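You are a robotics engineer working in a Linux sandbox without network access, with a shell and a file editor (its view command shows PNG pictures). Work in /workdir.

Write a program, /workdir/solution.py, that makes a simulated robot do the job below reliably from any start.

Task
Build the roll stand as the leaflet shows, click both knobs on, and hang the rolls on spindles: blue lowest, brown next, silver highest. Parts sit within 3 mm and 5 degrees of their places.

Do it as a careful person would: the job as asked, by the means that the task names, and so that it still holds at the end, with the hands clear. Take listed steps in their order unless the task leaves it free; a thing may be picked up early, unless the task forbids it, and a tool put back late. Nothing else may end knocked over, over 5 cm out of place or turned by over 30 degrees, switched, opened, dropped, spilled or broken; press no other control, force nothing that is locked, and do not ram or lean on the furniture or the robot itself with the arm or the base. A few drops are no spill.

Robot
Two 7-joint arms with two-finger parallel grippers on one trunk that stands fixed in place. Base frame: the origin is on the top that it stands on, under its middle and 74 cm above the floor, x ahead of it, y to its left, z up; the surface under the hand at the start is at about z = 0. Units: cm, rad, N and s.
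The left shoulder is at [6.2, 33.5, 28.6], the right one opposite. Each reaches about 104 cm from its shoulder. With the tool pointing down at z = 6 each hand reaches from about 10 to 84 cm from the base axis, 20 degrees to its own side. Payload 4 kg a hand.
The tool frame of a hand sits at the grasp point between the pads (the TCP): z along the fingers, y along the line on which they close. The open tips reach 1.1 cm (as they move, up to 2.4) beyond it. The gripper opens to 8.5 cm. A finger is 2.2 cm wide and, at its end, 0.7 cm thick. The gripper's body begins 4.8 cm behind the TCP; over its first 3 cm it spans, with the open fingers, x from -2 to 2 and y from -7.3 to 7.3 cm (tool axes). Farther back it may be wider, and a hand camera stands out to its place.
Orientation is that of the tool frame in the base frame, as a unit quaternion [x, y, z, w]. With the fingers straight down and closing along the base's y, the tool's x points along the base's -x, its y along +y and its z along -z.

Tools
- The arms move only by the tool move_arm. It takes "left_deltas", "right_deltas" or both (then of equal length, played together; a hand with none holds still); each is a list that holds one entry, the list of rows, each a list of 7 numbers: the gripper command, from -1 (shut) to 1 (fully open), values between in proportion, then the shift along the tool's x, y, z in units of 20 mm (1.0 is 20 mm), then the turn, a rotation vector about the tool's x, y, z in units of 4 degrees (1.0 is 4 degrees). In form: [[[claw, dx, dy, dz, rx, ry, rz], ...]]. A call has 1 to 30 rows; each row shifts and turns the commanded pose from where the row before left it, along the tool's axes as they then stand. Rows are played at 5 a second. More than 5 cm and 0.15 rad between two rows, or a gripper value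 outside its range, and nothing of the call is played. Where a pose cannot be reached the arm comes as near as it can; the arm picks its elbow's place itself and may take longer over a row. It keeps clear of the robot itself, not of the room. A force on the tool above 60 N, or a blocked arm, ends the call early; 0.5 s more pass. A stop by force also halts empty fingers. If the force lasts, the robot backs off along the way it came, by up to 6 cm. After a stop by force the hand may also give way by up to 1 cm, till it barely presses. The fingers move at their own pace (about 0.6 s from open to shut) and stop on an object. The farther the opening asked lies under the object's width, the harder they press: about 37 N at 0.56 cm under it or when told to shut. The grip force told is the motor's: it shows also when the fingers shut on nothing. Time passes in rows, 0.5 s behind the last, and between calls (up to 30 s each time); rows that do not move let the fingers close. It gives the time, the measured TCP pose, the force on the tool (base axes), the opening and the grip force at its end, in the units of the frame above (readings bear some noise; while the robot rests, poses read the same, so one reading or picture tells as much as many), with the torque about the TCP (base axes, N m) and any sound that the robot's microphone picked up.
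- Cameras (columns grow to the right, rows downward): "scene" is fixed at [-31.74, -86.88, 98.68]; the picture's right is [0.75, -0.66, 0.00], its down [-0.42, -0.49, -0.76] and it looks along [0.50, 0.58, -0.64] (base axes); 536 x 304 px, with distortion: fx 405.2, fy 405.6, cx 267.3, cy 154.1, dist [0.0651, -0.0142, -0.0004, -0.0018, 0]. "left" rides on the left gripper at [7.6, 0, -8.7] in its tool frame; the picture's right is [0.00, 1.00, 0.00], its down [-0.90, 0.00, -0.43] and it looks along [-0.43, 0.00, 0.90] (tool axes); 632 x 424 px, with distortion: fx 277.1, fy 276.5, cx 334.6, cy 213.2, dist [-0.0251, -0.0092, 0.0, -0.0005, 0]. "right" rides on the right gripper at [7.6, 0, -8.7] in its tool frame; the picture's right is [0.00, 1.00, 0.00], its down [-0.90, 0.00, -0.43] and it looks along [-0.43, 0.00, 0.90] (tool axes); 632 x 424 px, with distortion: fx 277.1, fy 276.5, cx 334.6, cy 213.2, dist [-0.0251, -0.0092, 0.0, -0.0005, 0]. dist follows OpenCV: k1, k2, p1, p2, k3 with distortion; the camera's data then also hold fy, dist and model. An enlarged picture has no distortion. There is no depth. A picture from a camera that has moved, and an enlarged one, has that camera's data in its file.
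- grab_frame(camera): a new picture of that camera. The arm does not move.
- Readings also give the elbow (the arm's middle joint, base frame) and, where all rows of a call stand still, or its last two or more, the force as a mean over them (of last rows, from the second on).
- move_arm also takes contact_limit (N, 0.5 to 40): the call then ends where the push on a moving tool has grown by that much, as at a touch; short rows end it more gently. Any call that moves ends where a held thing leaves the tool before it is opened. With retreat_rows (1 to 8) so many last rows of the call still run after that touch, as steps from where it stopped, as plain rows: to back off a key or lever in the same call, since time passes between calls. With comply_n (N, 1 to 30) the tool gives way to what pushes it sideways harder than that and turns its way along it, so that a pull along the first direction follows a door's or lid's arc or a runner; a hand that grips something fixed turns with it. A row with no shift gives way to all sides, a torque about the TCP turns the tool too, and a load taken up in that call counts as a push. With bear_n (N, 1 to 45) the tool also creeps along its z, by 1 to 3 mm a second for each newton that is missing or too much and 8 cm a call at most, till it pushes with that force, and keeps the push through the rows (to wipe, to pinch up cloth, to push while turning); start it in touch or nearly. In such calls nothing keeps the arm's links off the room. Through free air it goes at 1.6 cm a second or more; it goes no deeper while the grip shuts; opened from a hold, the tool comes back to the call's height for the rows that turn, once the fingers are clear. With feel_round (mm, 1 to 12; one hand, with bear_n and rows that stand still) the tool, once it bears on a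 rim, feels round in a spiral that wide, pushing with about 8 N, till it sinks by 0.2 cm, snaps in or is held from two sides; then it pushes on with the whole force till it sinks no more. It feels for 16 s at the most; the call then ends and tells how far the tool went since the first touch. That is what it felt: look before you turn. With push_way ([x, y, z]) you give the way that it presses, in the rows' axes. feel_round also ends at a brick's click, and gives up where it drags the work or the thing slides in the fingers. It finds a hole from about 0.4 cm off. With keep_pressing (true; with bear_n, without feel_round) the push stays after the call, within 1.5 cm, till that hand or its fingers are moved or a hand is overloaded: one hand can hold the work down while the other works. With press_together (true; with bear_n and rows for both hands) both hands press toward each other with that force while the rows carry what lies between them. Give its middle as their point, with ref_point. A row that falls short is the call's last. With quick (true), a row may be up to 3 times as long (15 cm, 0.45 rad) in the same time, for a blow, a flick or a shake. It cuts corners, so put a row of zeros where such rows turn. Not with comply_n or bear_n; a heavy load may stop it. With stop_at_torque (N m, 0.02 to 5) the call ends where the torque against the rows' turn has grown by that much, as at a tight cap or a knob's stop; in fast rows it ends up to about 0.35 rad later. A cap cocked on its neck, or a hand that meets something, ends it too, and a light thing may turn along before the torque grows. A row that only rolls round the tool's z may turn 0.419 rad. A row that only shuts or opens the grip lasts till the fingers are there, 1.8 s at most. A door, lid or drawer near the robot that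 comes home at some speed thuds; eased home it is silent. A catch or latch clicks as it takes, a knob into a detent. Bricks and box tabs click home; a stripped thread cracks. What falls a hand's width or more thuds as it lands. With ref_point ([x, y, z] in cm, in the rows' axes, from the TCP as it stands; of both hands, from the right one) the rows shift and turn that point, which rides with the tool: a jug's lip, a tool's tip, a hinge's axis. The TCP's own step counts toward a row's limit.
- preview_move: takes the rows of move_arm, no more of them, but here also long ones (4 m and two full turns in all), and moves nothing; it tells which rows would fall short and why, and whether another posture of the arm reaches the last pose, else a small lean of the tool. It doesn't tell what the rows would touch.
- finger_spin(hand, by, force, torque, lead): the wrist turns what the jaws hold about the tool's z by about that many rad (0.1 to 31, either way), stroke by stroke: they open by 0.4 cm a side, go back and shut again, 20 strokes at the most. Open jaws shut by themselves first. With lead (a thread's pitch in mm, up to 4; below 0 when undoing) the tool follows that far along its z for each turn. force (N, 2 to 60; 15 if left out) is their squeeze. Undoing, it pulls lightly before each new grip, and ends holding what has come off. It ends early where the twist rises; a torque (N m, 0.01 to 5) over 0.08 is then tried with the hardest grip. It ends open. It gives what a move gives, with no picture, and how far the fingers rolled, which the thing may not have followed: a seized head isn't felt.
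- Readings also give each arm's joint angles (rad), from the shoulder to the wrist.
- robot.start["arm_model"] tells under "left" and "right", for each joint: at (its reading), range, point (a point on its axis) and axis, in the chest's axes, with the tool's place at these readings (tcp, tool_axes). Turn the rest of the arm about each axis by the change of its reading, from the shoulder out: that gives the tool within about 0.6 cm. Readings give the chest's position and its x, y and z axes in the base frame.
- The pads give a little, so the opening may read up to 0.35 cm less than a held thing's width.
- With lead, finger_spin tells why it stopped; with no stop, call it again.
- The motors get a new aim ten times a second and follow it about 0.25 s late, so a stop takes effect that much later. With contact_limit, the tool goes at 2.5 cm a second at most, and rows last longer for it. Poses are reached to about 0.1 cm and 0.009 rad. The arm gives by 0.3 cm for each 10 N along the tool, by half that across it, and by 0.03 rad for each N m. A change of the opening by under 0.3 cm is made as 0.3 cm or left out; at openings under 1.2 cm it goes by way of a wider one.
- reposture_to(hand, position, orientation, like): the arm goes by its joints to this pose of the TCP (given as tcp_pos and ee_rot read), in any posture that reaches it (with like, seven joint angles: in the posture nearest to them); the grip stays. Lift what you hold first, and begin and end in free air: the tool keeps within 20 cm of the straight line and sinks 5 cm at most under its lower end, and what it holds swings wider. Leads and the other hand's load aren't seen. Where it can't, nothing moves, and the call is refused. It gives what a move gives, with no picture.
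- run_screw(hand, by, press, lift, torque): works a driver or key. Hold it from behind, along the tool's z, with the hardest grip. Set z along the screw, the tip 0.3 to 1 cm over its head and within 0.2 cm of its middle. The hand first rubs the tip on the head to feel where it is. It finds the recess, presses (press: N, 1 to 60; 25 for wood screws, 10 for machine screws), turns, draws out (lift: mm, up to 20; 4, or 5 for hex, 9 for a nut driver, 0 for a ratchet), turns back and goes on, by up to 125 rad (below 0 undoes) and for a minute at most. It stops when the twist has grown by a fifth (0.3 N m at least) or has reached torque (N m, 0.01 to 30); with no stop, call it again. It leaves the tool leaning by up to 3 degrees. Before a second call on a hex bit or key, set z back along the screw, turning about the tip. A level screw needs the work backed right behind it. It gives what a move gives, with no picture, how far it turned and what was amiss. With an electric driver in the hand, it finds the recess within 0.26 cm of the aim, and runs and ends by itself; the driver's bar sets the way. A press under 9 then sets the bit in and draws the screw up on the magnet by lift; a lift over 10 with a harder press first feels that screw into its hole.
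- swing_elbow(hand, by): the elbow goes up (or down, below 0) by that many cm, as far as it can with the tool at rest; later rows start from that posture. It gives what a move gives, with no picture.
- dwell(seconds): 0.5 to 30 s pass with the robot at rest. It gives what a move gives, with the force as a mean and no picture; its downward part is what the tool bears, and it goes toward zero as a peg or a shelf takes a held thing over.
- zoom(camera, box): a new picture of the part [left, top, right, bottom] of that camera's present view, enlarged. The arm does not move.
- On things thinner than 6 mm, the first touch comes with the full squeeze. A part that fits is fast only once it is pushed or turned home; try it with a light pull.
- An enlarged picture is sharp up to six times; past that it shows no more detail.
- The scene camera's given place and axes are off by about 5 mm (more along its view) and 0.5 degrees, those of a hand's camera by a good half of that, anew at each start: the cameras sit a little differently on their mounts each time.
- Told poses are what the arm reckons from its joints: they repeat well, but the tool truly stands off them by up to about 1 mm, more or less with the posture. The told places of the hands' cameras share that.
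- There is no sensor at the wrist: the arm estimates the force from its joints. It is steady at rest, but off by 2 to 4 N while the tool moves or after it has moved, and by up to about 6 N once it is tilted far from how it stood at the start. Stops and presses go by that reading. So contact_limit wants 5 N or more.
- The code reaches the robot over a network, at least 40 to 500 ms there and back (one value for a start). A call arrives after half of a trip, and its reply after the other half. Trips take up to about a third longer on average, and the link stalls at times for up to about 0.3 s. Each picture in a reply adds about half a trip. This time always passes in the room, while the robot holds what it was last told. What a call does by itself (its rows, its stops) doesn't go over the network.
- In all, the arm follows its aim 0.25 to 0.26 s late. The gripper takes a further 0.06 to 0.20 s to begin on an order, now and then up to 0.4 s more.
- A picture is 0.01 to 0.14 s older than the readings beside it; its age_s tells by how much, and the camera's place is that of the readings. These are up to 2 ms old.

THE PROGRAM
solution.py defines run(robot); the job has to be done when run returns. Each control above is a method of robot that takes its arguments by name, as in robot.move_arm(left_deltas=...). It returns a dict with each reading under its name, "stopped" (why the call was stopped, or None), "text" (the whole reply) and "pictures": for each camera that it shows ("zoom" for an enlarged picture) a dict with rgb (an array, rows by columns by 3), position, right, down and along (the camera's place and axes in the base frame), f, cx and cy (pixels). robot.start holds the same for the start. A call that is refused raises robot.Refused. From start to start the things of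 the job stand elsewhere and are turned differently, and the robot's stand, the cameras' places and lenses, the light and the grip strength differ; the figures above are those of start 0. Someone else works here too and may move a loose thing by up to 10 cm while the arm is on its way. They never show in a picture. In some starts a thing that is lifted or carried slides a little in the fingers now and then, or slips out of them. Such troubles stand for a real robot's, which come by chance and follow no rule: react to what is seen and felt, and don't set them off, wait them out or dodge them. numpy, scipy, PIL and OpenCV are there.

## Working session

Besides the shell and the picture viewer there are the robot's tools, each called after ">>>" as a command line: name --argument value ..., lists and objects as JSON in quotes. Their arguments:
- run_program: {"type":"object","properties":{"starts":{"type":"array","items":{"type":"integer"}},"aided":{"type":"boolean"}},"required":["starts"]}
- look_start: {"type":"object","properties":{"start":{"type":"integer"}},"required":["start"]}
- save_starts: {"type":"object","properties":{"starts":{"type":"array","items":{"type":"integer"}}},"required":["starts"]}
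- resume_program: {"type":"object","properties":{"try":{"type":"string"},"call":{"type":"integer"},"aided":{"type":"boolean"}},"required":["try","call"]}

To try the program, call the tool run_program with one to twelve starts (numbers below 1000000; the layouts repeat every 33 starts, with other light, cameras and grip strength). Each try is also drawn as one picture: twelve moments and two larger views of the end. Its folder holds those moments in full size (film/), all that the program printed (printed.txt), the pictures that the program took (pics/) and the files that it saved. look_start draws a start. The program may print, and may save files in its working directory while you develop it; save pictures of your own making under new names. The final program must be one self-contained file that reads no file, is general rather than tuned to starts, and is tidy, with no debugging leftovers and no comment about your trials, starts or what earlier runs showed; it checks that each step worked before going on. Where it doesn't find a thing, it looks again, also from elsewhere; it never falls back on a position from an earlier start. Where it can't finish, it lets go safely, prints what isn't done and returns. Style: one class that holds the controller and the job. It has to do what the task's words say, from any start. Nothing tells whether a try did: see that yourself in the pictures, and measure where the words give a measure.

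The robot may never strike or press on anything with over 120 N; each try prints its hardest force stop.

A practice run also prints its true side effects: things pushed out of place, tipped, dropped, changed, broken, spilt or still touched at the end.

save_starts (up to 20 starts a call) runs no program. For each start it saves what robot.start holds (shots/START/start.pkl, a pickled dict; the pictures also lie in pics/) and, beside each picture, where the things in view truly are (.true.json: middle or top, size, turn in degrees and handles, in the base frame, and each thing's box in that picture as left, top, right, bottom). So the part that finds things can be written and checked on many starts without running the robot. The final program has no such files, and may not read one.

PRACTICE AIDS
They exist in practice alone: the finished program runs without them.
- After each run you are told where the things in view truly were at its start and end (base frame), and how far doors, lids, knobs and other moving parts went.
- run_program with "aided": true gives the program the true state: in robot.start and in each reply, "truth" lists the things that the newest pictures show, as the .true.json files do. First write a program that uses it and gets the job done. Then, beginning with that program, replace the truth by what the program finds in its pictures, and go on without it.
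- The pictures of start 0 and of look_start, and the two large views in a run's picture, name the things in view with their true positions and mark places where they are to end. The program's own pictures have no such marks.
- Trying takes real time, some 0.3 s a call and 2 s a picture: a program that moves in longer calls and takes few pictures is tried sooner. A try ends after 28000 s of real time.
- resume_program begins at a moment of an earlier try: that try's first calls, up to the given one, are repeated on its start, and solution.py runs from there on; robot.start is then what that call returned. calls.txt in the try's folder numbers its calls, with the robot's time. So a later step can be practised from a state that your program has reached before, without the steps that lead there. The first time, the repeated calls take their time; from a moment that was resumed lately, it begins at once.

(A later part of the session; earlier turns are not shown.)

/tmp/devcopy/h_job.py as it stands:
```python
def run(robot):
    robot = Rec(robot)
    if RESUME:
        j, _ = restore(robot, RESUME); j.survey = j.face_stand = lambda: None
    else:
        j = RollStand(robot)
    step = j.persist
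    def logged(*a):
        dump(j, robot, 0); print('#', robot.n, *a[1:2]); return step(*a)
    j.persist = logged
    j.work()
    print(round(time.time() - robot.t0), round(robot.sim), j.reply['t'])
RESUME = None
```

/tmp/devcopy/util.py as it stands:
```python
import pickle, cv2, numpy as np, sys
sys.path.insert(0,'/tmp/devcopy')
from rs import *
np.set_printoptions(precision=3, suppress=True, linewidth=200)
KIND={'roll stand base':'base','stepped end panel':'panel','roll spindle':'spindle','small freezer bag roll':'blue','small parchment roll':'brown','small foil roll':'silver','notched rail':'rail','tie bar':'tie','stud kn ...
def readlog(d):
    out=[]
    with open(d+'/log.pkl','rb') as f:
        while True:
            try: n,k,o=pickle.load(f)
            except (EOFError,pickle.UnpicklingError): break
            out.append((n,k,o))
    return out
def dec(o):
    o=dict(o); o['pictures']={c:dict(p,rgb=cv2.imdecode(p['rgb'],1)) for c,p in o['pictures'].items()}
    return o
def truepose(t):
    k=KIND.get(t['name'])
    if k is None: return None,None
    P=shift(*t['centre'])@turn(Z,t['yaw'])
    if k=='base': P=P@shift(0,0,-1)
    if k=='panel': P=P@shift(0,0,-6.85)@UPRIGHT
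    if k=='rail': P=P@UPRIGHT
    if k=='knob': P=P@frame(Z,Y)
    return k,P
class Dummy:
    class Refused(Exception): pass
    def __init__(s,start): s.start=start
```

```bash
cd /workdir; sed -n 330,385p dev/p1_shapes.py; cat dev/p5_handle.py
```

```text
RESTS = {"base": [(np.eye(4), FLAT)], "left tray": [(np.eye(4), FLAT)], "right tray": [(np.eye(4), FLAT)],
         "panel": [(shift(z=2) @ UPRIGHT, (1.2, 1.2, 0.1, 1.0, 0.3, 3.0))], "rail": [(shift(z=2.5) @ UPRIGHT, RACKED)],
         "tie": [(shift(z=2.3), RACKED)], "spindle": [(shift(z=2.6), RACKED)],
         "silver": [(shift(z=2.4), LOOSE)], "brown": [(shift(z=3.4), LOOSE)], "blue": [(shift(z=3.3), LOOSE)],
         "knob": [(shift(z=1.5) @ ON_END, (0.5, 0.5, 0.5, 1, 1, 0.1))]}
FALLEN = {kind: [(shift(z=height + 0.8) @ turn(X, flip), (0.8, 0.8, 0.8, 4.0, 4.0, 2.5)) for flip in (0, 180)[:1 + (kind == "panel")]]
          for kind, height in dict(panel=0.6, rail=0.5, tie=0.5, spindle=0.8, silver=1.75, brown=2.15, blue=2.05, knob=1.0).items()}
STANCES = [ON_END, ON_END @ turn(Z, 180)] + [turn(Z, yaw) for yaw in range(0, 360, 30)]

# Where the parts belong, in the stand's axes, and the offsets from there by which they come in.
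PLACES = {"panel": [shift(x, 0, BASE_TOP) @ frame(Y, Z) for x in (-SLOT_X, SLOT_X)],
          "rail": [shift(0, RAIL_Y, BASE_TOP + RAIL_FLOOR - RAIL_NOTCH + 1.5) @ UPRIGHT],
          "tie": [shift(0, STUD_Y, BASE_TOP + POST_TOP + 0.5)],
          "knob": [shift(x, STUD_Y, BASE_TOP + POST_TOP + 1 + KNOB_HEIGHT / 2) @ ON_END for x in (-SLOT_X, SLOT_X)],
          **{roll: [shift(0, y, BASE_TOP + floor + NECK_RADIUS - SAG)] for roll, (y, floor) in SEATS.items()}}
ENTRIES = {"panel": [(0, 0, 4.0), (0, 0, 1.6)], "rail": [(0, 0, 6.0), (0, 0, 3.0)], "tie": [(0, 0, 5.0), (0, 0, 2.6)],
           "knob": [(0, 0, 4.5), (0, 0, 1.8)], **dict.fromkeys(SEATS, [(0, -2, 16.0), (0, -1, 6.0), (0, 0, 3.3)])}

# A spindle's way into a roll, as offsets from there: first alongside it, where both cameras see both, then through.
ASIDE, ALONGSIDE, BEFORE, BEGUN = (-26.0, 6.2, 0), (-4.5, 6.2, 0), (-26.0, 0, 0), (-23.0, 0, 0)

# How far a load may have slid in the fingers: along the tool's x and z, and about its y.
SLIDES = [shift(x, 0, z) @ turn(Y, pitch) for x, z in ((0, 0), (0, 0.8), (0, 1.6), (-1, 0.3), (1, 0.3)) for pitch in (0, 8, -8, 16, -16, 26, -26)]

BENCH = np.array(list(itertools.product(np.arange(-2, 70, 1.5), np.arange(-75, 75, 1.5), [0.0])))

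# Where a stud may be, from where it was seen.
NEARBY = np.array(list(itertools.product(np.linspace(-0.6, 0.6, 41), repeat=2)))


def viewpoint(target, reach, yaw, lean=0.0):
    """The tool pose whose camera looks at the target from so far, leaning so much from straight down."""
    camera = shift(*target) @ turn(Z, yaw) @ turn(Y, -lean) @ DOWN @ shift(z=-reach)
    return camera @ turn(Y, CAMERA_PITCH) @ shift(*-CAMERA)


def tip_depth(opening):
    """How far the finger tips reach beyond the TCP at this opening."""
    return np.sqrt(5.72 ** 2 - (3.71 - (OPEN - opening) / 2) ** 2) - 3.25


@lru_cache(maxsize=None)
def finger_pieces(opening):
    """Convex pieces of one finger: half width along x, and outline in the tool's y and z."""
    pad, tip = opening / 2, tip_depth(opening)
    knuckle = [np.interp(opening, (0, 3, 5.5, OPEN), v) for v in ((5.7, 6.1, 6.3, 6.35), (-6.7, -7.3, -8.05, -9.0))]
    return [(1.1, [(pad, tip), (pad + 0.7, tip), (pad + 0.7, tip - 3.8), (pad, tip - 3.8)]),
            (0.7, [(pad + 0.7, tip - 0.7), (pad + 1.3, tip - 0.7), (pad + 2.8, tip - 4.2), (pad + 0.7, tip - 3.8)]),
            (1.4, [(pad + 1.3, tip - 3.8), (pad + 3.1, tip - 4.6), (knuckle[0] + 0.65, knuckle[1]),
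                   (knuckle[0], knuckle[1] - 0.6), (pad + 1.3, tip - 5.4)]),
            (1.9, [(pad + 0.1, tip - 3.9), (pad + 1.3, tip - 3.9), (2.2, -8.0), (0.7, -8.0)])]


@lru_cache(maxsize=None)
def hand_balls(opening):
    """The hand as rows of x, y, z and radius in the tool's axes, with the room that each needs."""

    # ------------------------------------------------------------ choosing holds

    @staticmethod
    def approach(tool):
        """The stops for taking something with the tool at this pose."""
        return [tool @ shift(z=-7), tool, shift(z=7) @ tool]

    def delivery(self, kind, tool):
        """The stops for putting a part on the stand with the tool at this pose."""
        axes = self.parts["base"].pose[:3, :3]
        return [shift(*axes @ offset) @ tool for offset in ENTRIES[kind]] + [tool, tool @ shift(z=-7)]

    def choices(self, hand, part, poses, hold, opening, stops_for, joints, limit=30.0):
        """Ever easier ones of the part's poses for this hold: their cost, the pose and the posture."""
        obstacles, least = self.obstacles(hand, [part], alone=True), -0.2 if part.kind in SEATS else 0.02
        tools = [pose @ hold for pose in poses]
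        now = self.forward(hand, joints)[0]
        costs = [angle(tool[:3, 2], -Z) / 30 + norm(gap(now, tool)[3:]) / 400 + 0.6 * (pose[2, 3] - poses[0][2, 3])
                 for pose, tool in zip(poses, tools)]
        for k in np.argsort(costs):
            if costs[k] >= limit:
                break
            stops = stops_for(tools[k])
            room = self.hand_room([tools[k]] + line([tools[k], tools[k] @ shift(z=-7)], 1.0), opening, obstacles, enough=least)
            if room >= least:
                room = min(room, self.hand_room(line(stops, 1.2), part.shape.width, obstacles, enough=least))
            cost = costs[k] + 4 * max(0.45 - room, 0)
            if room >= least and cost < limit and (posture := self.posture_for(hand, stops, obstacles)) is not None:
                cost += 0.1 * np.abs(posture - joints).max() + max(abs(posture[6]) - 2.6, 0) + 4 * max(1.1 - posture[3], 0)
                yield cost, poses[k], posture
                limit = min(limit, cost)

    def easiest(self, *arguments):
        return min(self.choices(*arguments), key=lambda choice: choice[0], default=(np.inf, None, None))

    def plan(self, part, goals, hands=HANDS):
        """The best hand and hold for taking the part, and if there are goals for bringing it to one of them; or None."""
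        best, least = None, 30.0
        for hand in sorted(hands, key=lambda side: norm(self.arms[side].points[0, :3] - part.pose[:3, 3])):
            for cost, hold, opening in holds(part.kind):
                if cost >= least:
                    break
                taking, pose, posture = self.easiest(hand, part, twins(part.kind, part.pose), hold, opening,
                                                     self.approach, self.joints[hand], least - cost)
                setting, goal = 0.0, None
                if goals and pose is not None:
                    setting, goal, _ = self.easiest(hand, part, goals, hold, part.shape.width + RELEASE,
                                                    partial(self.delivery, part.kind), posture, least - cost - taking)
                if cost + taking + setting < least:
                    least = cost + taking + setting
                    best = Record(cost=least, part=part, hand=hand, hold=hold, opening=opening, pose=pose, goal=goal)
            least -= 0.5
        return best

    # ------------------------------------------------------------ taking and letting go

    def clasp(self, hand, part):
        """Closes the fingers on the part, on a roll by stages and only so far that it holds; tells whether it does."""
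        width = part.shape.width
        if part.kind not in SEATS:
            self.fingers(hand, 0)
            return abs(self.width[hand] + 0.05 - width) < 0.25
        for under in (0.33, 0.43, 0.53, 0.63):
            self.fingers(hand, width + 0.3)
            self.fingers(hand, width - under)
            print(f"  ({under:.2f} {self.width[hand]} {self.reply[hand + '_grasp_force']})", end="")  # DEV
            if self.reply[hand + "_grasp_force"] > GENTLE:
                return self.width[hand] < width + 0.25
        return False

    def seize(self, plan):
        """Looks at the part from close by, and takes hold of it."""
        hand, part = plan.hand, plan.part
        part.pose = plan.pose
        print(part.kind, hand, round(plan.cost, 2), self.reply["t"])  # DEV
        self.fingers(hand, plan.opening)
        self.go(hand, self.approach(part.pose @ plan.hold), [part])
        view = self.look(hand)
        body = self.body([part], (0.3, 0.3, 0.15, 0.5, 0.5, 1.0))
        self.snap(body, [view])
        self.fit([body], [view])
        if part.kind == "knob" and abs(rise := min(KNOB_LEVELS - part.pose[2, 3], key=abs)) < 0.5:
            eye = view.pose[:3, 3] - part.pose[:3, 3]
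            part.pose = shift(*eye * rise / eye[2]) @ part.pose
        score, seen = self.match(part, [view])
        print(" pick", part.name, hand, body.went, round(score, 2), round(seen))  # DEV
        part.lost, part.place = True, None
        if score < 0.6 * SURE[part.kind]:
            raise Trouble(f"the {part.name} is not where it was")
        back, grasp, _ = self.approach(part.pose @ plan.hold)
        self.move(hand, back, grasp @ shift(z=-5))
        if self.play(hand, line([self.tool[hand], grasp], 0.5), contact_limit=10):
            raise Trouble(f"the {hand} hand met something on its way to the {part.name}")
        if not self.clasp(hand, part):
            raise Trouble(f"the {hand} hand has no proper hold on the {part.name} ({self.width[hand]})")
        off = gap(np.eye(4), inverse(self.tool[hand]) @ grasp) * [1, 0, 1, 0, 1, 0]
        part.grip = part.taken = motion(off) @ inverse(plan.hold)
        part.home, part.lost, self.holds[hand] = part.pose, False, [part]

    def pick(self, plan):
        self.seize(plan)
        for rise, step in ((2, 0.7), (5, 2.0)):
            self.move(plan.hand, shift(z=rise) @ self.tool[plan.hand], step=step)
        views = self.sight(plan.hand)
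        if plan.part.kind == "knob" and self.wrong_way_round(plan.part, views):
            self.set_down(plan.hand)
            plan.part.pose = plan.part.pose @ turn(Z, 180)
            raise Trouble(f"the {plan.part.name} was the other way round")

    def load_body(self, hand, views):
        """What the hand holds, as a body that lies on its edges.

        Where it does not show it is sought further off, and so is any panel, whose steps look much alike.
        """
        parts, pads, found = self.holds[hand], self.tool[hand] @ shift(z=1.2), []
        thorough = parts[0].kind == "panel" or len(views) > sum(map(bool, self.holds.values()))
        for slide in SLIDES:
            for part in parts:
                part.pose = pads @ slide @ shift(z=-1.2) @ part.taken
            body = self.body(parts, IN_HAND, pads)
            self.snap(body, views)
            self.fit([body], views)
            found.append((self.match(parts[0], views)[0] * (1.0 if not found else 0.92 if thorough else 0.75), body))
            if found[0][0] > 0.6 * SURE[parts[0].kind] and not thorough:
                break
        body = max(found, key=lambda item: item[0])[1]
        self.nudge(body, np.zeros(6))
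        body.slid = bool(body is not found[0][1] or norm(body.went / body.spread) > 3)
        return body

    def sight(self, *hands, bodies=()):
        """Measures how the loads sit in these hands, and in the same pictures where the other bodies are."""
        views = [self.look(hand) for hand in hands]
        loads = {hand: self.load_body(hand, views) for hand in hands if self.holds[hand]}
        for body in bodies:
            self.snap(body, views)
        self.fit([*loads.values(), *bodies], views)
        for hand, load in loads.items():
            for part in load.parts:
                part.grip = inverse(self.tool[hand]) @ part.pose
                if load.slid or len(hands) > 1:
                    part.taken = part.grip
        print("  hand", *[f"{b.went[[0, 1, 2, 4, 5]]} {self.match(b.parts[0], views)[0]:.2f}" + " SLID" * getattr(b, "slid", 0) * 1 for b in [*loads.values(), *bodies]])  # DEV
        return views

    def show(self, hand):
        """Holds the load up with its flank to the other hand's camera, which sees best how far it has slid."""
        side = 1 if hand == "left" else -1
        if self.visit(hand, [shift(34, side * y, 30) @ turn(Z, yaw) @ DOWN for y in (16, 24) for yaw in (0, 180)]):
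            spot = self.tool[hand][:3, 3] - 3 * Z
            if self.visit(OTHER[hand], [viewpoint(spot, 36, 90 * side + yaw, lean) for lean in (60, 45) for yaw in (0, 25, -25)], alone=False):
                self.sight(hand, OTHER[hand])

    def release(self, hand):
        """Lets go, and draws the hand back."""
        self.fingers(hand, self.unload(hand)[0].shape.width + RELEASE)
        away = self.tool[hand] @ shift(z=-7)
        self.play(hand, line([self.tool[hand], away @ shift(z=4.5)], 1.0))
        self.move(hand, away)

    def holder(self, part):
        return next((hand for hand in HANDS if any(part is held for held in self.holds[hand])), None)

    def lower(self, hand, target, force, beyond=0.4):
        """Goes down until the load meets something; gives how far above the target that is."""
        self.play(hand, line([self.tool[hand], shift(z=-beyond) @ target], 0.25), contact_limit=force)
        return self.tool[hand][2, 3] - target[2, 3]

    def set_down(self, hand):
        """Puts the hand's load back where it was taken from."""
        part = self.holds[hand][0]
        back, grasp, lifted = self.approach(part.home @ inverse(part.grip))
        self.go(hand, [lifted, grasp, back])
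        self.lower(hand, grasp, 8)
        self.release(hand)

    def withdraw(self, hand):
        """Takes a hand that is close to something out of the work."""
        if self.hand_room([self.tool[hand]], self.width[hand], self.obstacles(hand, alone=True), self.load_points(hand)) < 3 or self.tool[hand][2, 3] < 12:
            if not self.holds[hand]:
                self.fingers(hand, self.width[hand] + RELEASE)
            away = shift(z=7) @ self.tool[hand] if self.holds[hand] else self.tool[hand] @ shift(z=-7)
            self.play(hand, line([self.tool[hand], away], 0.5), contact_limit=25)
```

```bash
cd /workdir; cat dev/p6_job.py
```

```text
    # ------------------------------------------------------------ building the stand

    def stand(self):
        """The base, flat on the bench, with all that is in its place, as one body."""
        base, built = self.parts["base"], [part for part in self.parts.values() if part.place is not None]
        base.pose = levelled(base.pose)
        for part in built:
            part.pose = base.pose @ part.place
        return self.body([base] + built, (0.25, 0.25, 0.15, 0.15, 0.15, 0.6))

    def spare(self, kind):
        """The parts of a kind that are not in their places yet."""
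        return [part for part in self.parts.values() if part.kind == kind and part.place is None]

    def goals(self, kind, place):
        """The poses in which to let go of a part for this place; a roll may sink the last bit by itself."""
        lifts = (0.3, 1.0, 1.7, 2.2, 2.5) if kind in SEATS else (0.0,)
        return [pose for lift in lifts for pose in twins(kind, shift(z=lift) @ self.parts["base"].pose @ place)]

    def take(self, parts, goals, hands=HANDS):
        """One of the parts in a hand: the one that is there already, else the easiest to take with one of these hands."""
        for part in parts:
            if self.holder(part):
                return part
        plan = self.best_plan(parts, goals, hands)
        if plan is None:
            raise Trouble(f"no hand can take the {parts[0].kind}")
        self.pick(plan)
        return plan.part

    def best_plan(self, parts, goals, hands=HANDS):
        plans = [self.plan(part, goals, [hand for hand in hands if not self.holds[hand]]) for part in parts]
        return min(filter(None, plans), key=lambda plan: plan.cost, default=None)

    def face_stand(self):
        """The base is alike both ways round; chooses the way in which the arms can best do the rest."""
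        base, parts, ways = self.parts["base"], self.parts, []
        for pose in (base.pose, base.pose @ turn(Z, 180)):
            self.parts = {name: Record(**vars(part)) for name, part in parts.items()}
            self.parts["base"].pose, costs = pose, []
            for kind, places in PLACES.items():
                for part, place in zip(self.spare(kind), places):
                    plan = self.plan(part, self.goals(kind, place))
                    costs.append(plan.cost if plan else 8.0 if kind in ("panel", "knob") else 20.0)
                    part.pose = pose @ place
            ways.append((costs, pose))
        print("facing", *[np.round(costs, 1) for costs, _ in ways])  # DEV
        self.parts, (costs, base.pose) = parts, min(ways, key=lambda way: sum(way[0]))
        if costs[0] > costs[1]:
            self.steps[:2] = self.steps[1::-1]

    def aim(self, hand, part, place, offset):
        """Brings the part to this offset from its place on the stand; gives the tool's pose for the place itself."""
        base = self.parts["base"]
        for _ in range(3):
            last = base.pose
            views = self.sight(hand, bodies=[self.stand()])
            scores, seen = np.transpose([self.match(each, views) for each in self.stand().parts])
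            print("  stand %.2f" % (scores @ seen / (seen.sum() + 1e-6)))  # DEV
            if scores @ seen < 0.17 * (seen.sum() - 8) and not self.stand_checked:
                base.pose = last
                raise Trouble("the stand is not where it was")
            above = base.pose @ shift(*offset) @ place @ inverse(part.grip)
            off = gap(self.tool[hand], above)
            self.home_in(hand, above)
            if norm(off[:3]) < 0.3 and norm(off[3:]) < 1.0:
                break
        return base.pose @ place @ inverse(part.grip)

    def press(self, hand, force, **options):
        """Bears straight down with this force for a moment."""
        self.play(hand, [self.tool[hand]] * 3, bear_n=force, push_way=(-self.tool[hand][2, :3]).tolist(), **options)

    def misfit(self, part, place):
        """How far, at most, any point of the part lies from where it belongs."""
        goal = self.parts["base"].pose @ place
        points = part.shape.points if part.shape.solids[0].span else np.outer(part.shape.points[:, 0], X)
        return norm(moved(part.pose, points) - moved(goal, points)).max()

    def overview(self, hand):
        """A view of the whole stand, from its front if the arm can get there."""
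        base = self.parts["base"].pose
        return self.glance(hand, moved(base, 8 * Z), 28, 25, heading(base[:3, 1]) + np.array([0, 30, -30, 60, -60, 90, -90]))

    def amiss(self, parts, places, views):
        """Those of the parts that the views do not show in their places."""
        bodies = [self.stand()]
        for part, place in zip(parts, places):
            part.pose = self.parts["base"].pose @ place
            bodies.append(self.body([part], (0.15, 0.15, 0.3, 0.5, 0.5, 0.5)))
        for body in bodies:
            self.snap(body, views)
        self.fit(bodies, views)
        for part, place in zip(parts, places):  # DEV
            print("  confirm", part.name, round(self.match(part, views)[0], 2), round(self.misfit(part, place), 2), gap(place, inverse(self.parts["base"].pose) @ part.pose))  # DEV
        return [part for part, place in zip(parts, places)
                if self.match(part, views)[0] < 0.5 * SURE[part.kind] or self.misfit(part, place) > 0.6]

    def confirm(self, hand, parts, places, views):
        """Checks that the parts which were let go sit in their places, in doubt also from further off; gives their offsets."""
        if self.amiss(parts, places, views) and self.amiss(parts, places, self.overview(hand) or views):
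            for part in parts:
                part.lost = True
            raise Trouble(f"the {parts[0].name} does not sit in its place")
        offsets = np.array([(inverse(self.parts["base"].pose) @ part.pose - place)[:3, 3] for part, place in zip(parts, places)])
        for part, place in zip(parts, places):
            part.place = place
        self.stand()
        return offsets

    def bring(self, part, goals):
        """Takes the held part to just above the easiest of these poses; gives that in the stand's axes, and the tool's pose for it."""
        hand, delivery = self.holder(part), partial(self.delivery, part.kind)
        goal = self.easiest(hand, part, goals, inverse(part.grip), part.shape.width + RELEASE, delivery, self.joints[hand])[1]
        if goal is None:
            self.set_down(hand)
            raise Trouble(f"the {part.name} cannot be put in as it was held")
        place = inverse(self.parts["base"].pose) @ goal
        self.go(hand, delivery(goal @ inverse(part.grip)))
        return place, self.aim(hand, part, place, ENTRIES[part.kind][-1])

    def supply(self, kind, goals):
        """The parts to choose from.  If none can go straight there, a knob is moved first, and a panel comes from the other slot."""
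        parts = self.spare(kind)
        if kind == "knob":
            self.stand_up_knobs()
        if kind not in ("knob", "panel") or any(map(self.holder, parts)) or self.best_plan(parts, goals):
            return parts
        if kind == "panel":
            return [self.parts["panel 1"], self.parts["panel 2"]]
        self.relay(parts[0], goals)
        return parts

    def fit_on(self, kind, place):
        """Puts a part of the stand in its place."""
        part = self.take(self.supply(kind, self.goals(kind, place)), self.goals(kind, place))
        hand = self.holder(part)
        place, target = self.bring(part, self.goals(kind, place))
        if kind == "knob":
            self.click_on(hand, part, target)
        else:
            height = self.lower(hand, target, 8)
            print("  lower", round(height, 2), self.reply[hand + "_force"], bool(self.reply["stopped"]))  # DEV
            if height > 0.5:
                self.press(hand, 12, feel_round=3)
                print("  feel", gap(target, self.tool[hand]))  # DEV
            self.sight(hand, bodies=[self.stand()])
            print("  misfit", round(self.misfit(part, place), 2))  # DEV
            if self.misfit(part, place) > 0.75:
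                raise Trouble(f"the {part.name} does not go in")
            self.release(hand)
        self.confirm(hand, [part], [place], [self.look(hand)])

    def detour(self, knob, goals, lying):
        """A plan for setting a knob down on the stand where it can be taken on to its stud: upright, or at first lying."""
        last, base = knob.pose, self.parts["base"].pose
        spots = [(x, y, KNOB_LEVELS[2]) for x, y in ((0, 0), (0, 4), (0, -4), (4, 0), (-4, 0))]
        if not lying and not self.spare("tie"):
            spots.append((0, STUD_Y, KNOB_LEVELS[3]))
        for spot in spots:
            plan = self.plan(knob, [base @ shift(*spot) @ turn(Z, yaw) @ stance for yaw in range(0, 360, 30)
                                    for stance in ([turn(X, 0), turn(X, 180)] if lying else [ON_END])])
            if plan:
                knob.pose = plan.goal
                leads_on = self.detour(knob, goals, False) if lying else self.plan(knob, goals)
                knob.pose = last
                if leads_on:
                    return plan
        return None

    def relay(self, knob, goals):
        """Brings a knob one step nearer to standing upright where a hand can take it to one of the goals."""
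        plan = self.detour(knob, goals, False) or self.detour(knob, goals, True)
        if plan is None:
            raise Trouble(f"the {knob.name} cannot be stood up within reach of its stud")
        self.pick(plan)
        self.lower(plan.hand, self.bring(knob, twins("knob", plan.goal))[1], 8)
        self.release(plan.hand)
        self.examine(knob)

    def stand_up_knobs(self):
        """Turns the loose knobs upright."""
        goals = [goal for place in PLACES["knob"] for goal in self.goals("knob", place)]
        for knob in self.spare("knob"):
            if self.holder(knob) and not upright(knob.home):
                self.set_down(self.holder(knob))
            for _ in range(4):
                if not self.holder(knob) and not upright(knob.pose):
                    self.relay(knob, goals)

    def feel_for_stud(self, hand, target):
        """Touches down where the stud is likeliest to be until the bore goes over it; a near miss sinks a little into the bevel."""
        odds, misfits, levels = -0.5 * norm(NEARBY / 0.16) ** 2, 0.0, []
        for _ in range(40):
            trial = shift(*NEARBY[np.argmax(odds - misfits)]) @ target
            self.home_in(hand, shift(z=1.6) @ trial)
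            height = self.lower(hand, trial, 6, 0.0)
            print(f"  ({(self.tool[hand] - target)[:2, 3]} {height:.2f})", end="")  # DEV
            if height < 0.6:
                return shift(z=-height) @ self.tool[hand]
            away = norm(NEARBY - (self.tool[hand] - target)[:2, 3])
            odds += np.log(1 - 0.9 * np.exp(-(away / 0.1) ** 4))
            levels.append(height + 0.13 / (1 + (away / 0.19) ** 6))
            misfits = 0.5 * len(levels) * np.var(levels, 0) / 0.06 ** 2
        raise Trouble("the knob does not find its stud")

    def click_on(self, hand, knob, target):
        """Pushes the knob down its stud until it snaps, if need be with the finger tips on its top."""
        self.heard = ""
        seated = self.feel_for_stud(hand, target)
        self.lower(hand, seated, 30, 1.2)
        print("  push", gap(seated, self.tool[hand])[2], self.reply[hand + "_force"], self.heard)  # DEV
        top = moved(seated @ knob.grip, KNOB_HEIGHT / 2 * X)
        self.release(hand)
        if "snap" not in self.heard:
            away = self.tool[hand]
            pressing = shift(*top - moved(away, tip_depth(0) * Z)) @ away
            self.fingers(hand, 0)
            self.move(hand, shift(z=2) @ pressing)
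            self.lower(hand, pressing, 38, 1.3)
            print("  press", gap(pressing, self.tool[hand])[2], self.reply[hand + "_force"], self.heard)  # DEV
            self.play(hand, line([self.tool[hand], shift(z=2) @ pressing, away], 1.5))
            self.fingers(hand, knob.shape.width + RELEASE)
        if "snap" not in self.heard:
            knob.lost = True
            raise Trouble("the knob did not click")

    # ------------------------------------------------------------ hanging the rolls

    def carrying_way(self, hand, roll, place, start, joints, obstacles):
        """Where to let go of the roll, and tool poses that lead there from the start with it kept level; or None."""
        hold, delivery, opening = inverse(roll.grip), partial(self.delivery, roll.kind), roll.shape.width + RELEASE
        load = moved(roll.grip, np.vstack([SHAPES[kind].points[::12] for kind in ("spindle", roll.kind)]))
        goals = self.goals(roll.kind, place)
        choices = [choice for side in (1, -1)
                   for choice in self.choices(hand, roll, [goal for goal in goals if side * goal[:3, 0] @ goals[0][:3, 0] > 0],
                                              hold, opening, delivery, joints)]
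        for _, goal, _ in sorted(choices, key=lambda choice: choice[0]):
            stops = delivery(goal @ hold)
            for way in level_ways(start, stops[0] @ roll.grip):
                way = [pose @ hold for pose in way]
                if self.hand_room(way, opening, obstacles, load, 1.0) >= 1.0 and self.passable(hand, joints, way + stops[1:], obstacles):
                    return goal, way + stops[1:]
        return None

    def meeting(self, roll, spindle, place):
        """A posture and the further stops for each hand, which bring the spindle into the roll high above the stand."""
        hand, other = self.holder(spindle), self.holder(roll)
        side = 1 if other == "left" else -1
        obstacles = {each: self.obstacles(each, alone=True) for each in HANDS}
        for flip, yaw, y, x in itertools.product((0, 180), (0, 20, -20, 40, -40), (16, 6, 26), (34, 42, 28)):
            pose = shift(x, side * y, 25) @ turn(Z, 90 * side + yaw)
            stops = [pose @ shift(*offset) @ inverse(spindle.grip) for offset in (ASIDE, ALONGSIDE, ASIDE, BEFORE, (0, 0, 0))]
            stops.append(stops[-1] @ shift(z=-7))
            joints, pose = self.posture_for(hand, stops, obstacles[hand]), pose @ turn(Z, flip)
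            for posture in self.postures(other, pose @ inverse(roll.grip))[:3] if joints is not None else []:
                near = np.vstack([self.arm_balls(hand, each) for each in self.follow(hand, joints, line(stops, 3.0))[::-4]])
                if apart(near, self.arm_balls(other, posture)) > 3:
                    if found := self.carrying_way(other, roll, place, pose, posture, obstacles[other]):
                        return {other: (posture, found[1]), hand: (joints, stops[1:])}
        raise Trouble(f"the hands cannot bring a spindle and the {roll.name} roll together")

    def thread(self, roll, spindle, place):
        """Pushes the spindle through the roll until both ends stand out alike, and leaves it lying there."""
        hand, other = self.holder(spindle), self.holder(roll)
        ways = self.meeting(roll, spindle, place)
        self.make_way(other, [ways[other][0]])
        for each in (other, hand):
            self.travel(each, *ways[each], alone=True)

        def tool_at(*offset):
            axis = roll.pose[:3, 0] * np.sign(roll.pose[:3, 0] @ spindle.pose[:3, 0])
            return frame(axis, spindle.pose[:3, 1], roll.pose[:3, 3]) @ shift(*offset) @ inverse(spindle.grip)

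        self.move(hand, tool_at(*ALONGSIDE))
        for _ in range(2):
            views = self.sight(other, hand)
        self.move(hand, tool_at(*ASIDE), tool_at(*BEFORE))
        self.home_in(hand, tool_at(*BEFORE))
        before = self.match(roll, [self.look(other)])[0]
        stopped = self.play(hand, line([self.tool[hand], tool_at(*BEGUN)], 0.5), contact_limit=7)
        after = self.match(roll, [self.look(other)])[0]
        print("  begun", round(before, 2), round(after, 2), stopped)  # DEV
        if stopped or after < 0.8 * before or self.play(hand, line([self.tool[hand], tool_at(0, 0, 0)], 1.0), contact_limit=8):
            self.move(hand, tool_at(*BEFORE), step=1.0)
            raise Trouble("the spindle does not go into the roll")
        self.sight(other, hand)
        print("  thread", gap(tool_at(0, 0, 0) @ spindle.grip, spindle.pose), self.reply[hand + "_force"])  # DEV
        short = roll.pose[:3, 0] @ (roll.pose[:3, 3] - spindle.pose[:3, 3])
        if abs(short) > 0.25:
            self.move(hand, shift(*short * roll.pose[:3, 0]) @ self.tool[hand])
        self.release(hand)
        self.holds[other].append(spindle)
        spindle.grip = spindle.taken = roll.taken = roll.grip
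        spindle.pose = roll.pose
        self.look(hand)  # DEV

    def effort(self, hand, roll, place):
        """How hard it is for this hand to take and hang the roll, and for the other to take a spindle."""
        plans = self.best_plan([roll], self.goals(roll.kind, place), [hand]), self.best_plan(self.spare("spindle"), [], [OTHER[hand]])
        return sum(plan.cost if plan else 50.0 for plan in plans)

    def hang(self, kind, place):
        """Puts a spindle through a roll, and lays it in its notches."""
        roll = self.parts[kind]
        hand = self.holder(roll) or min(HANDS, key=lambda side: self.effort(side, roll, place))
        self.take([roll], self.goals(kind, place), [hand])
        spindle = self.take(self.spare("spindle"), [], [OTHER[hand]])
        if self.holder(spindle) != hand:
            self.thread(roll, spindle, place)
        found = self.carrying_way(hand, roll, place, roll.pose, self.joints[hand], self.obstacles(hand, alone=True))
        if found is None:
            raise Trouble(f"no level way for the {kind} roll")
        goal, stops = found
        goal = inverse(self.parts["base"].pose) @ goal
        print("  hang", np.round(angle(stops[-1][:3, 2], -Z)), round(goal[2, 3] - place[2, 3], 1), self.reply["t"])  # DEV
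        self.make_way(hand, self.follow(hand, self.joints[hand], line(stops, 3.0))[::-4])
        self.move(hand, *stops[1:-3], step=2.5)
        height = self.lower(hand, self.aim(hand, roll, goal, ENTRIES[kind][-1]), 7, 0.0)
        self.sight(hand, bodies=[self.stand()])
        print("  lower", round(height, 2), self.reply[hand + "_force"], bool(self.reply["stopped"]), round(self.misfit(roll, goal), 2))  # DEV
        if self.misfit(roll, goal) > 0.9:
            raise Trouble(f"the {kind} roll's spindle does not go into its notches")
        self.release(hand)
        place = frame(goal[:3, 0], goal[:3, 1], place[:3, 3])
        self.centre(hand, [roll, spindle], [place, shift(z=SAG) @ place])

    def centre(self, hand, parts, places):
        """Checks a roll and its spindle on the stand, and slides them along the notches while they are off the middle."""
        for last_look in (False, False, True):
            off = self.confirm(hand, parts, places, [self.look(hand)] + self.overview(hand))[:, 0]
            if last_look or abs(off).max() < 0.18 or abs(off.mean()) < 0.1 or not (plan := self.plan(parts[1], [])):
                return
            hand = plan.hand
            self.seize(plan)
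            self.play(hand, line([self.tool[hand], shift(*-off.mean() * self.parts["base"].pose[:3, 0]) @ self.tool[hand]], 0.1), contact_limit=8)
            self.release(hand)

    # ------------------------------------------------------------ the job

    def remaining(self):
        """The steps that are not done yet, in the leaflet's order."""
        filled = [part.place[:3, 3] for part in self.parts.values() if part.place is not None]
        return [(kind, place) for kind, place in self.steps if not any(norm(at - place[:3, 3]) < 0.1 for at in filled)]

    def recover(self):
        """Takes the hands out of the work, and finds out where things are now."""
        for hand in HANDS:
            self.withdraw(hand)
        for hand in HANDS:
            if len(self.holds[hand]) == 1 and not self.holds[OTHER[hand]]:
                self.show(hand)
        self.find_stand()
        for part in self.parts.values():
            if part.lost:
                self.find_again(part)

    def persist(self, step, *arguments, tries=5):
        """Does one step, and after a trouble tries it again; tells whether it worked."""
        self.stand_checked = False
        for attempt in range(tries):
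            try:
                if attempt:
                    self.recover()
                step(*arguments)
                return True
            except Trouble as trouble:
                print(f"Trouble: {trouble}.")
        return False

    def leave(self):
        """Sets down what the hands still hold, and takes them clear."""
        for hand in HANDS:
            try:
                self.withdraw(hand)
                if self.holds[hand]:
                    self.set_down(hand)
            except Trouble as trouble:
                print(f"Trouble: {trouble}.")

    def work(self):
        try:
            self.survey()
            self.persist(self.stand_up_knobs)
            self.face_stand()
            for _ in range(len(self.steps) + 2):
                for kind, place in self.remaining()[:1]:
                    if not self.persist(self.hang if kind in SEATS else self.fit_on, kind, place):
                        raise Trouble(f"the {kind} could not be put in its place")
            if self.remaining():
                raise Trouble("the panels cannot both be brought to their slots")
            print("The stand is built and the three rolls hang on it.")
        except Trouble as trouble:
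            print(f"Giving up: {trouble}. Not in place: {', '.join(kind for kind, _ in self.remaining())}.")
        self.leave()
```

```bash
cd /workdir; cat build.py dev/h_job.py dev/rec.py dev/t_blind.py dev/t_tumble.py dev/ed.py; ls dev runs
```

```text
import sys,glob
src=''.join(open(f).read() for f in sorted(glob.glob('/workdir/dev/p[0-9]_*.py')))
open('/workdir/dev/rs.py','w').write(src)
if len(sys.argv)>1:
    src+='\n\n'+open('/workdir/dev/rec.py').read()+'\n'+open(sys.argv[1]).read()
open('/workdir/solution.py','w').write(src)
def run(robot):
    import contextlib
    robot = Rec(robot)
    with open('verbose.txt', 'w', buffering=1) as f, contextlib.redirect_stdout(f):
        if RESUME:
            j, _ = restore(robot, RESUME); j.survey = j.face_stand = lambda: None
        else:
            j = RollStand(robot)
        step = j.persist
        def logged(*a):
            dump(j, robot, 0); print('#', robot.n, *a[1:2]); return step(*a)
        j.persist = logged
        j.work()
    for l in open('verbose.txt'):
        if any(w in l for w in ('Trouble', 'Giving', 'The stand')): print(l.rstrip()[-150:])
    print(round(time.time() - robot.t0), round(robot.sim), j.reply['t'])
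RESUME = None
import pickle, time, traceback
np.set_printoptions(precision=2, suppress=True, linewidth=200)
class Rec:
    def __init__(s, r):
        s._r = r; s.start = r.start; s.Refused = r.Refused; s.f = open('log.pkl', 'wb'); s.t0 = time.time(); s.sim = 0; s.n = 0
        s.put('start', {}, r.start)
    def put(s, n, k, o):
        if isinstance(o, dict):
            o = dict(o); o['pictures'] = {c: {a: (cv2.imencode('.png', b)[1] if a == 'rgb' else b) for a, b in p.items()} for c, p in o.get('pictures', {}).items()}
        pickle.dump((n, k, o), s.f); s.f.flush()
    def __getattr__(s, n):
        def f(**k):
            t = time.time()
            try:
                o = getattr(s._r, n)(**k)
            except s.Refused as e:
                s.put(n, k, str(e)); raise
            s.sim += time.time() - t; s.n += 1
            s.put(n, k, o)
            return o
        return f
def dump(j, robot, k):
    pickle.dump((k, {a: b for a, b in vars(j).items() if a not in ("robot", "look", "sight", "persist", "survey", "face_stand")}), open(f'ck_{robot.n}.pkl', 'wb'))
def restore(robot, path):
    k, d = pickle.load(open('/workdir/runs/' + path, 'rb')); j = RollStand.__new__(RollStand); vars(j).update(d); j.robot = robot
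    for p in j.parts.values(): p.shape = SHAPES[p.kind]
    vars(j).setdefault("heard", ""); robot.n = int(path.split('_')[-1][:-4])
    return j, k
def truth_check(j, robot):
    look = j.look
    def f(hand):
        o = robot.grab_frame(camera=hand); view = j.new_view(hand, o['pictures'][hand]); j.truth = o.get('truth', []); return view
    j.look = f; sight = j.sight
    def g(hand, *a, **k):
        r = sight(hand, *a, **k); compare(j); return r
    j.sight = g
def compare(j):
    things = j.truth if isinstance(j.truth, list) else j.truth.get('things', [])
    for p in j.holds['left'] + j.holds['right']:
        word = dict(silver='foil', brown='parch', blue='freezer').get(p.kind, p.kind)
        for t in things:
            if word in t['name'] and norm(np.array(t['centre']) - p.pose[:3, 3]) < 4:
                rise = t['foot_top_z'][1] - t['foot_top_z'][0] - t['size'][1]
                print('    T', p.kind, p.pose[:3, 3] - t['centre'], 'rise %.2f est %.2f' % (rise, p.pose[2, 0] * t['size'][0]))
"""Kinematic dry run of the whole job on the true layouts, without pictures."""
from util import *
import json, glob, time, io, contextlib, traceback
from multiprocessing import Pool
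class Fake:
    class Refused(Exception): pass
    def __init__(s,start): s.start=start; s.t=0; s.rep=0; s.least=(9,'')
    def bind(s,j): s.j=j; s.q={h:j.joints[h].copy() for h in HANDS}; s.w={h:8.5 for h in HANDS}
    def reply(s,stopped=None):
        o={'stopped':stopped,'t':round(s.t),'text':'chest axes'+' '*70}
        for h in HANDS:
            P=s.j.forward(h,s.q[h])[0]; o[h+'_joint angles']=s.q[h].tolist(); o[h+'_tcp_pos']=P[:3,3].tolist(); o[h+'_ee_rot']=Rotation.from_matrix(P[:3,:3]).as_quat().tolist(); o[h+'_grip_width']=s.w[h]; o[h+'_force']=[0,0,0]; o[h+'_grasp_force']=10.0; o['heard']='snap'
        return o
    def move_arm(s,**k):
        for h in HANDS:
            if h+'_deltas' in k:
                P=s.j.forward(h,s.q[h])[0]; rows=k[h+'_deltas'][0]; assert len(rows)<=30
                for r in rows:
                    st=np.array(r[1:])*[2,2,2,4,4,4]; assert norm(st[:3])<=5 and norm(st[3:])<=8.59,(st,)
                    P=P@motion(st); q=s.j.settle(h,s.q[h],P); a=s.j.arms[h]
                    if q is None or np.any(q<a.low-.06) or np.any(q>a.high+.03): return s.reply('joint limit')
                    s.q[h]=q; s.t+=.2
                w=(rows[-1][0]+1)*4.25
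                if w<.01:
                    near=min(s.j.parts.values(),key=lambda p:distance(p.shape,moved(inverse(p.pose),moved(P,np.array([[0,0,1.3]]))))[0]-(.7 if p.kind in SEATS else 0)*1)
                    w=s.w[h] if s.j.holds[h] else near.shape.width
                s.w[h]=w; s.t+=.7
        return s.reply()
    def reposture_to(s,hand,like,**k):
        s.t+=np.abs(s.q[hand]-like).max()/.35; s.rep+=1; s.q[hand]=np.array(like); return s.reply()
    def dwell(s,**k): return s.reply()
class Blind(RollStand):
    def look(s,h): return Record(pose=s.tool[h]@s.camera[h])
    def snap(s,*a,**k): pass
    def examine(s,p): pass
    def wrong_way_round(s,*a): return False
    def fit(s,*a,**k): pass
    def match(s,*a,**k): return 1.0,100
    def clasp(s,hand,part): s.asked[hand]=part.shape.width; s.play(hand,[s.tool[hand]]); return True
    def lower(s,hand,target,force,beyond=0): s.play(hand,line([s.tool[hand],target],.25)); return 0.0
def truth(n):
    things=[]
    for f in glob.glob(f'/workdir/shots/{n}/pics/*.true.json'):
        for t in json.load(open(f))['things']:
            if not any(t['name']==u['name'] and t['centre']==u['centre'] for u in things): things.append(t)
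    return things
def setup(n):
    start=pickle.load(open(f'/workdir/shots/{n}/start.pkl','rb')); r=Fake(start); j=Blind(r); r.bind(j); count={}
    for t in truth(n):
        k,P=truepose(t)
        if 'draining' in t['name']:
            k='left tray' if t['size'][2]>3 else 'right tray'; P=shift(*t['centre'][:2],0)@turn(Z,t['yaw']+90)
        if k is None: continue
        if k in SEATS and 0<t['tilt']<8 and t['foot_top_z'][1]-t['foot_top_z'][0]>t['size'][1]+.3:
            rise=np.degrees(np.arcsin((t['foot_top_z'][1]-t['foot_top_z'][0]-t['size'][1])/20)); tray=[u for u in truth(n) if 'draining' in u['name'] and u['size'][2]>3]
            toward=P[:3,0]@(np.array(tray[0]['centre'])-P[:3,3]) if tray else 1
            P=P@turn(Y,-rise*np.sign(toward))
        if k=='knob' and t['tilt']==90: P=shift(*t['centre'])@turn(Z,t['yaw'])
        if k=='knob' and t['tilt']==180: P=P@turn(Z,180)
        count[k]=count.get(k,0)+1; name=f'{k} {count[k]}' if k in('panel','knob','spindle') else k
        j.parts[name]=j.new_part(k,P,name)
    for k,c,at in (('knob',1,(18,-20)),('knob',2,(12,-10)),('silver',1,None)):
        if count.get(k,0)<c:
            name=f'{k} {c}' if at else k; j.parts[name]=j.new_part(k,shift(*at,1.05)@ON_END if at else shift(13,9,1.75)@turn(Z,60),name)
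    for k,y in (('left tray',1),('right tray',-1)):
        if k not in j.parts: j.parts[k]=j.new_part(k,(j.parts['brown'].pose@shift(0,-3.3,-3.9) if y>0 else j.parts['tie'].pose@shift(0,-7.6,-2.3))@turn(Z,90))
    left,right=(j.parts[name].pose[:3,3] for name in('left tray','right tray')); leaflet=unit(np.array([-26.5,0,19.3]))
    j.limits=[(Z,0.0),(-X,-right[0]-38),(-Y,-max((left[1]+right[1])/2+56,left[1]+21)),(leaflet,leaflet[0]*(right[0]+15))]
    return r,j
def one(n):
    out=io.StringIO(); t=time.time(); r=Fake(None)
    with contextlib.redirect_stdout(out):
        try:
            r,j=setup(n); j.stand_up_knobs(); j.face_stand()
            for _ in range(12):
                for kind,place in j.remaining()[:1]: (j.hang if kind in SEATS else j.fit_on)(kind,place)
            res='OK'
        except Trouble as e: res='TROUBLE '+str(e); print(traceback.format_exc(),{h:(j.tool[h][:3,3],j.joints[h]) for h in HANDS})
        except Exception: res=traceback.format_exc()[-700:]
    L=out.getvalue().splitlines(); open(f'/tmp/blind_{n}.txt','w').write(out.getvalue())
    brief=' '.join(l.split()[0][:2]+l.split()[1][0].upper()+str(round(float(l.split()[2]),1)) for l in L if len(l.split())==4 and l.split()[0] in SHAPES and l.split()[1] in HANDS)
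    return f"{n} {res} t={r.t:.0f} rep={r.rep} cpu={time.time()-t:.0f} | {brief} | {[' '.join(l.split()[1:3]) for l in L if l.startswith('  hang')]}"
if __name__=='__main__':
    ns=[int(a) for a in sys.argv[1:]] or range(33)
    with Pool(2) as p:
        for s in p.imap(one,ns): print(s,flush=True)
from util import *
import time, replay
exec(open('/workdir/dev/rec.py').read())
def state(run, ck, calls, L=None):
    L=L or readlog('/workdir/runs/'+run)
    j,_=restore(Dummy(dec(L[0][2])), f'{run}/ck_{ck}.pkl'); views=[]
    for c in calls:
        o=dec(L[c][2]); j.read(L[c-1][2] if 'left_tcp_pos' not in o else o); h=L[c][1]['camera']
        views.append(j.new_view(h,o['pictures'][h]))
    return j,views
def sheet(j,views,name,cols=3):
    g=globals(); ims=[cv2.resize(replay.draw(g,j,v),None,fx=.5,fy=.5,interpolation=cv2.INTER_AREA) for v in views]
    while len(ims)%cols: ims.append(0*ims[0])
    cv2.imwrite('/workdir/pics/'+name,np.vstack([np.hstack(ims[k:k+cols]) for k in range(0,len(ims),cols)]))
def trial(j,views,name,spot,truth):
    p=j.parts[name]; t=time.time(); claims=[j.claimed(v,p) for v in views]
    poses=j.tumbles(p,views,claims,[(a-25,a+25) for a in spot],12); t=time.time()-t; out=[]
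    for p.pose in poses:
        first=p.pose
        j.snap(j.body([p],(1,1,1,6,6,4)),views,80); j.snap(j.body([p],(0.6,0.6,0.6,3,3,2)),views,80)
        s,seen=j.match(p,views,claims); out.append((s*min(1,seen/p.shape.radius/2.5)*(not j.overlaps(p)),p.pose))
        print('  ',first[:3,3].round(1),first[:3,0].round(2),'->',p.pose[:3,3].round(1),p.pose[:3,0].round(2),round(out[-1][0],2),round(seen))
    s,p.pose=max(out,key=lambda o:o[0]); print(name,round(t,1),'s',round(s,2),p.pose[:3,3],'truth',truth)
if __name__=='__main__':
    j,views=state('023_start111',221,[283,285,287,289])
    for n in ('silver','spindle 1'): j.parts[n].pose=shift(0,0,-50)
    trial(j,views,'spindle 1',(24,12),(38.1,-10.5,4.3))
    trial(j,views,'silver',(24,12),(20.6,13,8.7))
    sheet(j,views,'m1.png',2)
    j,views=state('023_start102',167,[184,186])
    trial(j,views,'knob 2',(32,-3),(26.6,-2.3,3))
def sub(path, old, new, count=1):
    path='/workdir/dev/'+path
    s=open(path).read(); assert s.count(old)>=1, (path, old); open(path,'w').write(s.replace(old,new,count))
def cut(path, start, end, new):
    path='/workdir/dev/'+path
    s=open(path).read(); a=s.index(start); b=s.index(end,a) if end else len(s); open(path,'w').write(s[:a]+new+s[b:])
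P1,P2,P3,P4,P5,P6='p1_shapes.py','p2_arm.py','p3_vision.py','p4_survey.py','p5_handle.py','p6_job.py'
dev:
calls.py
crop.py
ed.py
h_exp1.py
h_exp2.py
h_exp3.py
h_job.py
h_panel.py
h_survey.py
kin0.py
mini.py
ortho.py
p1_shapes.py
p2_arm.py
p3_vision.py
p4_survey.py
p5_handle.py
p6_job.py
rec.py
replay.py
rs.py
t_23.py
t_ax.py
t_blind.py
t_bore.py
t_cache.py
t_cal.py
t_cmd.py
t_col.py
t_dbg.py
t_det.py
t_dim.py
t_est.py
t_find.py
t_fing.py
t_fit.py
t_gamma.py
t_grab.py
t_hyp.py
t_knob.py
t_lens.py
t_mount.py
t_rad.py
t_res.py
t_room.py
t_route.py
t_show.py
t_sil.py
t_sil2.py
t_sil3.py
t_sil4.py
t_slide.py
t_slide2.py
t_survey.py
t_tumble.py
util.py

runs:
002_start1
004_start4
005_start5
006_start5
007_start5
008_start17
009_start33
009_start37
009_start50
010_start45
010_start47
010_start48
010_start60
011_start38
011_start66
012_start68
012_start71
013_start71
014_start71
015_start71
016_start71
017_start71
018_start71
019_start71
020_start104
020_start34
021_start36
021_start40
021_start41
021_start53
021_start80
021_start83
021_start92
021_start94
022_start113
022_start116
023_start102
023_start103
023_start111
023_start118
023_start122
023_start129
```

```bash
cd /workdir; cp -r dev dev_bak6; sed -n 318,331p dev/p1_shapes.py; grep -n "shape.width\|\.hold\b\|holds(" dev/p*.py | cut -c1-170; cat dev/util.py | head -60
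```

```text
    "right tray": tray_shape((-7.3, -2.5, 2.3, 7.6), 2.4, 1.7),
    "mast foot": shape([solid([oblong(9.5, 3, at=(-1.5, 0))], (0, 11)), solid([circle(5.5, (0, 0))], (0, 8))], step=3.0),
}
UPRIGHT, ON_END, DOWN = frame(X, Z), frame(Z, Y), frame(-X, Y)
CAMERA, CAMERA_PITCH = np.array([7.65, 0, -8.66]), 25.4

# How each kind of part rests at first, and the leeway of that guess.
FLAT, RACKED, LOOSE = (0.7, 0.7, 0.1, 0.2, 0.2, 2.5), (0.8, 0.8, 0.1, 0.7, 0.3, 2.5), (0.8, 0.8, 0.9, 0.1, 4.0, 2.5)
STILL, IN_HAND = (0.5, 0.5, 0.03, 0.1, 0.1, 1.5), (0.4, 0.1, 0.3, 0.3, 2.0, 0.3)
RELEASE, GENTLE, RACK_PITCH = 0.6, 7.5, 4.7
SURE = {"base": 0.25, "left tray": 0.1, "right tray": 0.1, "panel": 0.3, "rail": 0.38, "tie": 0.4, "spindle": 0.28,
        "silver": 0.25, "brown": 0.4, "blue": 0.4, "knob": 0.25}
RESTS = {"base": [(np.eye(4), FLAT)], "left tray": [(np.eye(4), FLAT)], "right tray": [(np.eye(4), FLAT)],
         "panel": [(shift(z=2) @ UPRIGHT, (1.2, 1.2, 0.1, 1.0, 0.3, 3.0))], "rail": [(shift(z=2.5) @ UPRIGHT, RACKED)],
dev/p1_shapes.py:421:def holds(kind):
dev/p2_arm.py:210:            if load and (self.width[hand] < load[0].shape.width - 0.6 or reply[hand + "_grasp_force"] < 1.0):
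dev/p5_handle.py:27:                room = min(room, self.hand_room(line(stops, 1.2), part.shape.width, obstacles, enough=least))
dev/p5_handle.py:41:            for cost, hold, opening in holds(part.kind):
dev/p5_handle.py:48:                    setting, goal, _ = self.easiest(hand, part, goals, hold, part.shape.width + RELEASE,
dev/p5_handle.py:60:        width = part.shape.width
dev/p5_handle.py:78:        self.go(hand, self.approach(part.pose @ plan.hold), [part])
dev/p5_handle.py:91:        back, grasp, _ = self.approach(part.pose @ plan.hold)
dev/p5_handle.py:98:        part.grip = part.taken = motion(off) @ inverse(plan.hold)
dev/p5_handle.py:157:        self.fingers(hand, self.unload(hand)[0].shape.width + RELEASE)
dev/p6_job.py:115:        goal = self.easiest(hand, part, goals, inverse(part.grip), part.shape.width + RELEASE, delivery, self.joints[hand])[1]
dev/p6_job.py:224:            self.fingers(hand, knob.shape.width + RELEASE)
dev/p6_job.py:233:        hold, delivery, opening = inverse(roll.grip), partial(self.delivery, roll.kind), roll.shape.width + RELEASE
import pickle, cv2, numpy as np, sys
sys.path.insert(0,'/workdir/dev')
from rs import *
np.set_printoptions(precision=3, suppress=True, linewidth=200)
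KIND={'roll stand base':'base','stepped end panel':'panel','roll spindle':'spindle','small freezer bag roll':'blue','small parchment roll':'brown','small foil roll':'silver','notched rail':'rail','tie bar':'tie','stud knob':'knob'}
def readlog(d):
    out=[]
    with open(d+'/log.pkl','rb') as f:
        while True:
            try: n,k,o=pickle.load(f)
            except (EOFError,pickle.UnpicklingError): break
            out.append((n,k,o))
    return out
def dec(o):
    o=dict(o); o['pictures']={c:dict(p,rgb=cv2.imdecode(p['rgb'],1)) for c,p in o['pictures'].items()}
    return o
def truepose(t):
    k=KIND.get(t['name'])
    if k is None: return None,None
    P=shift(*t['centre'])@turn(Z,t['yaw'])
    if k=='base': P=P@shift(0,0,-1)
    if k=='panel': P=P@shift(0,0,-6.85)@UPRIGHT
    if k=='rail': P=P@UPRIGHT
    if k=='knob': P=P@frame(Z,Y)
    return k,P
class Dummy:
    class Refused(Exception): pass
    def __init__(s,start): s.start=start
```

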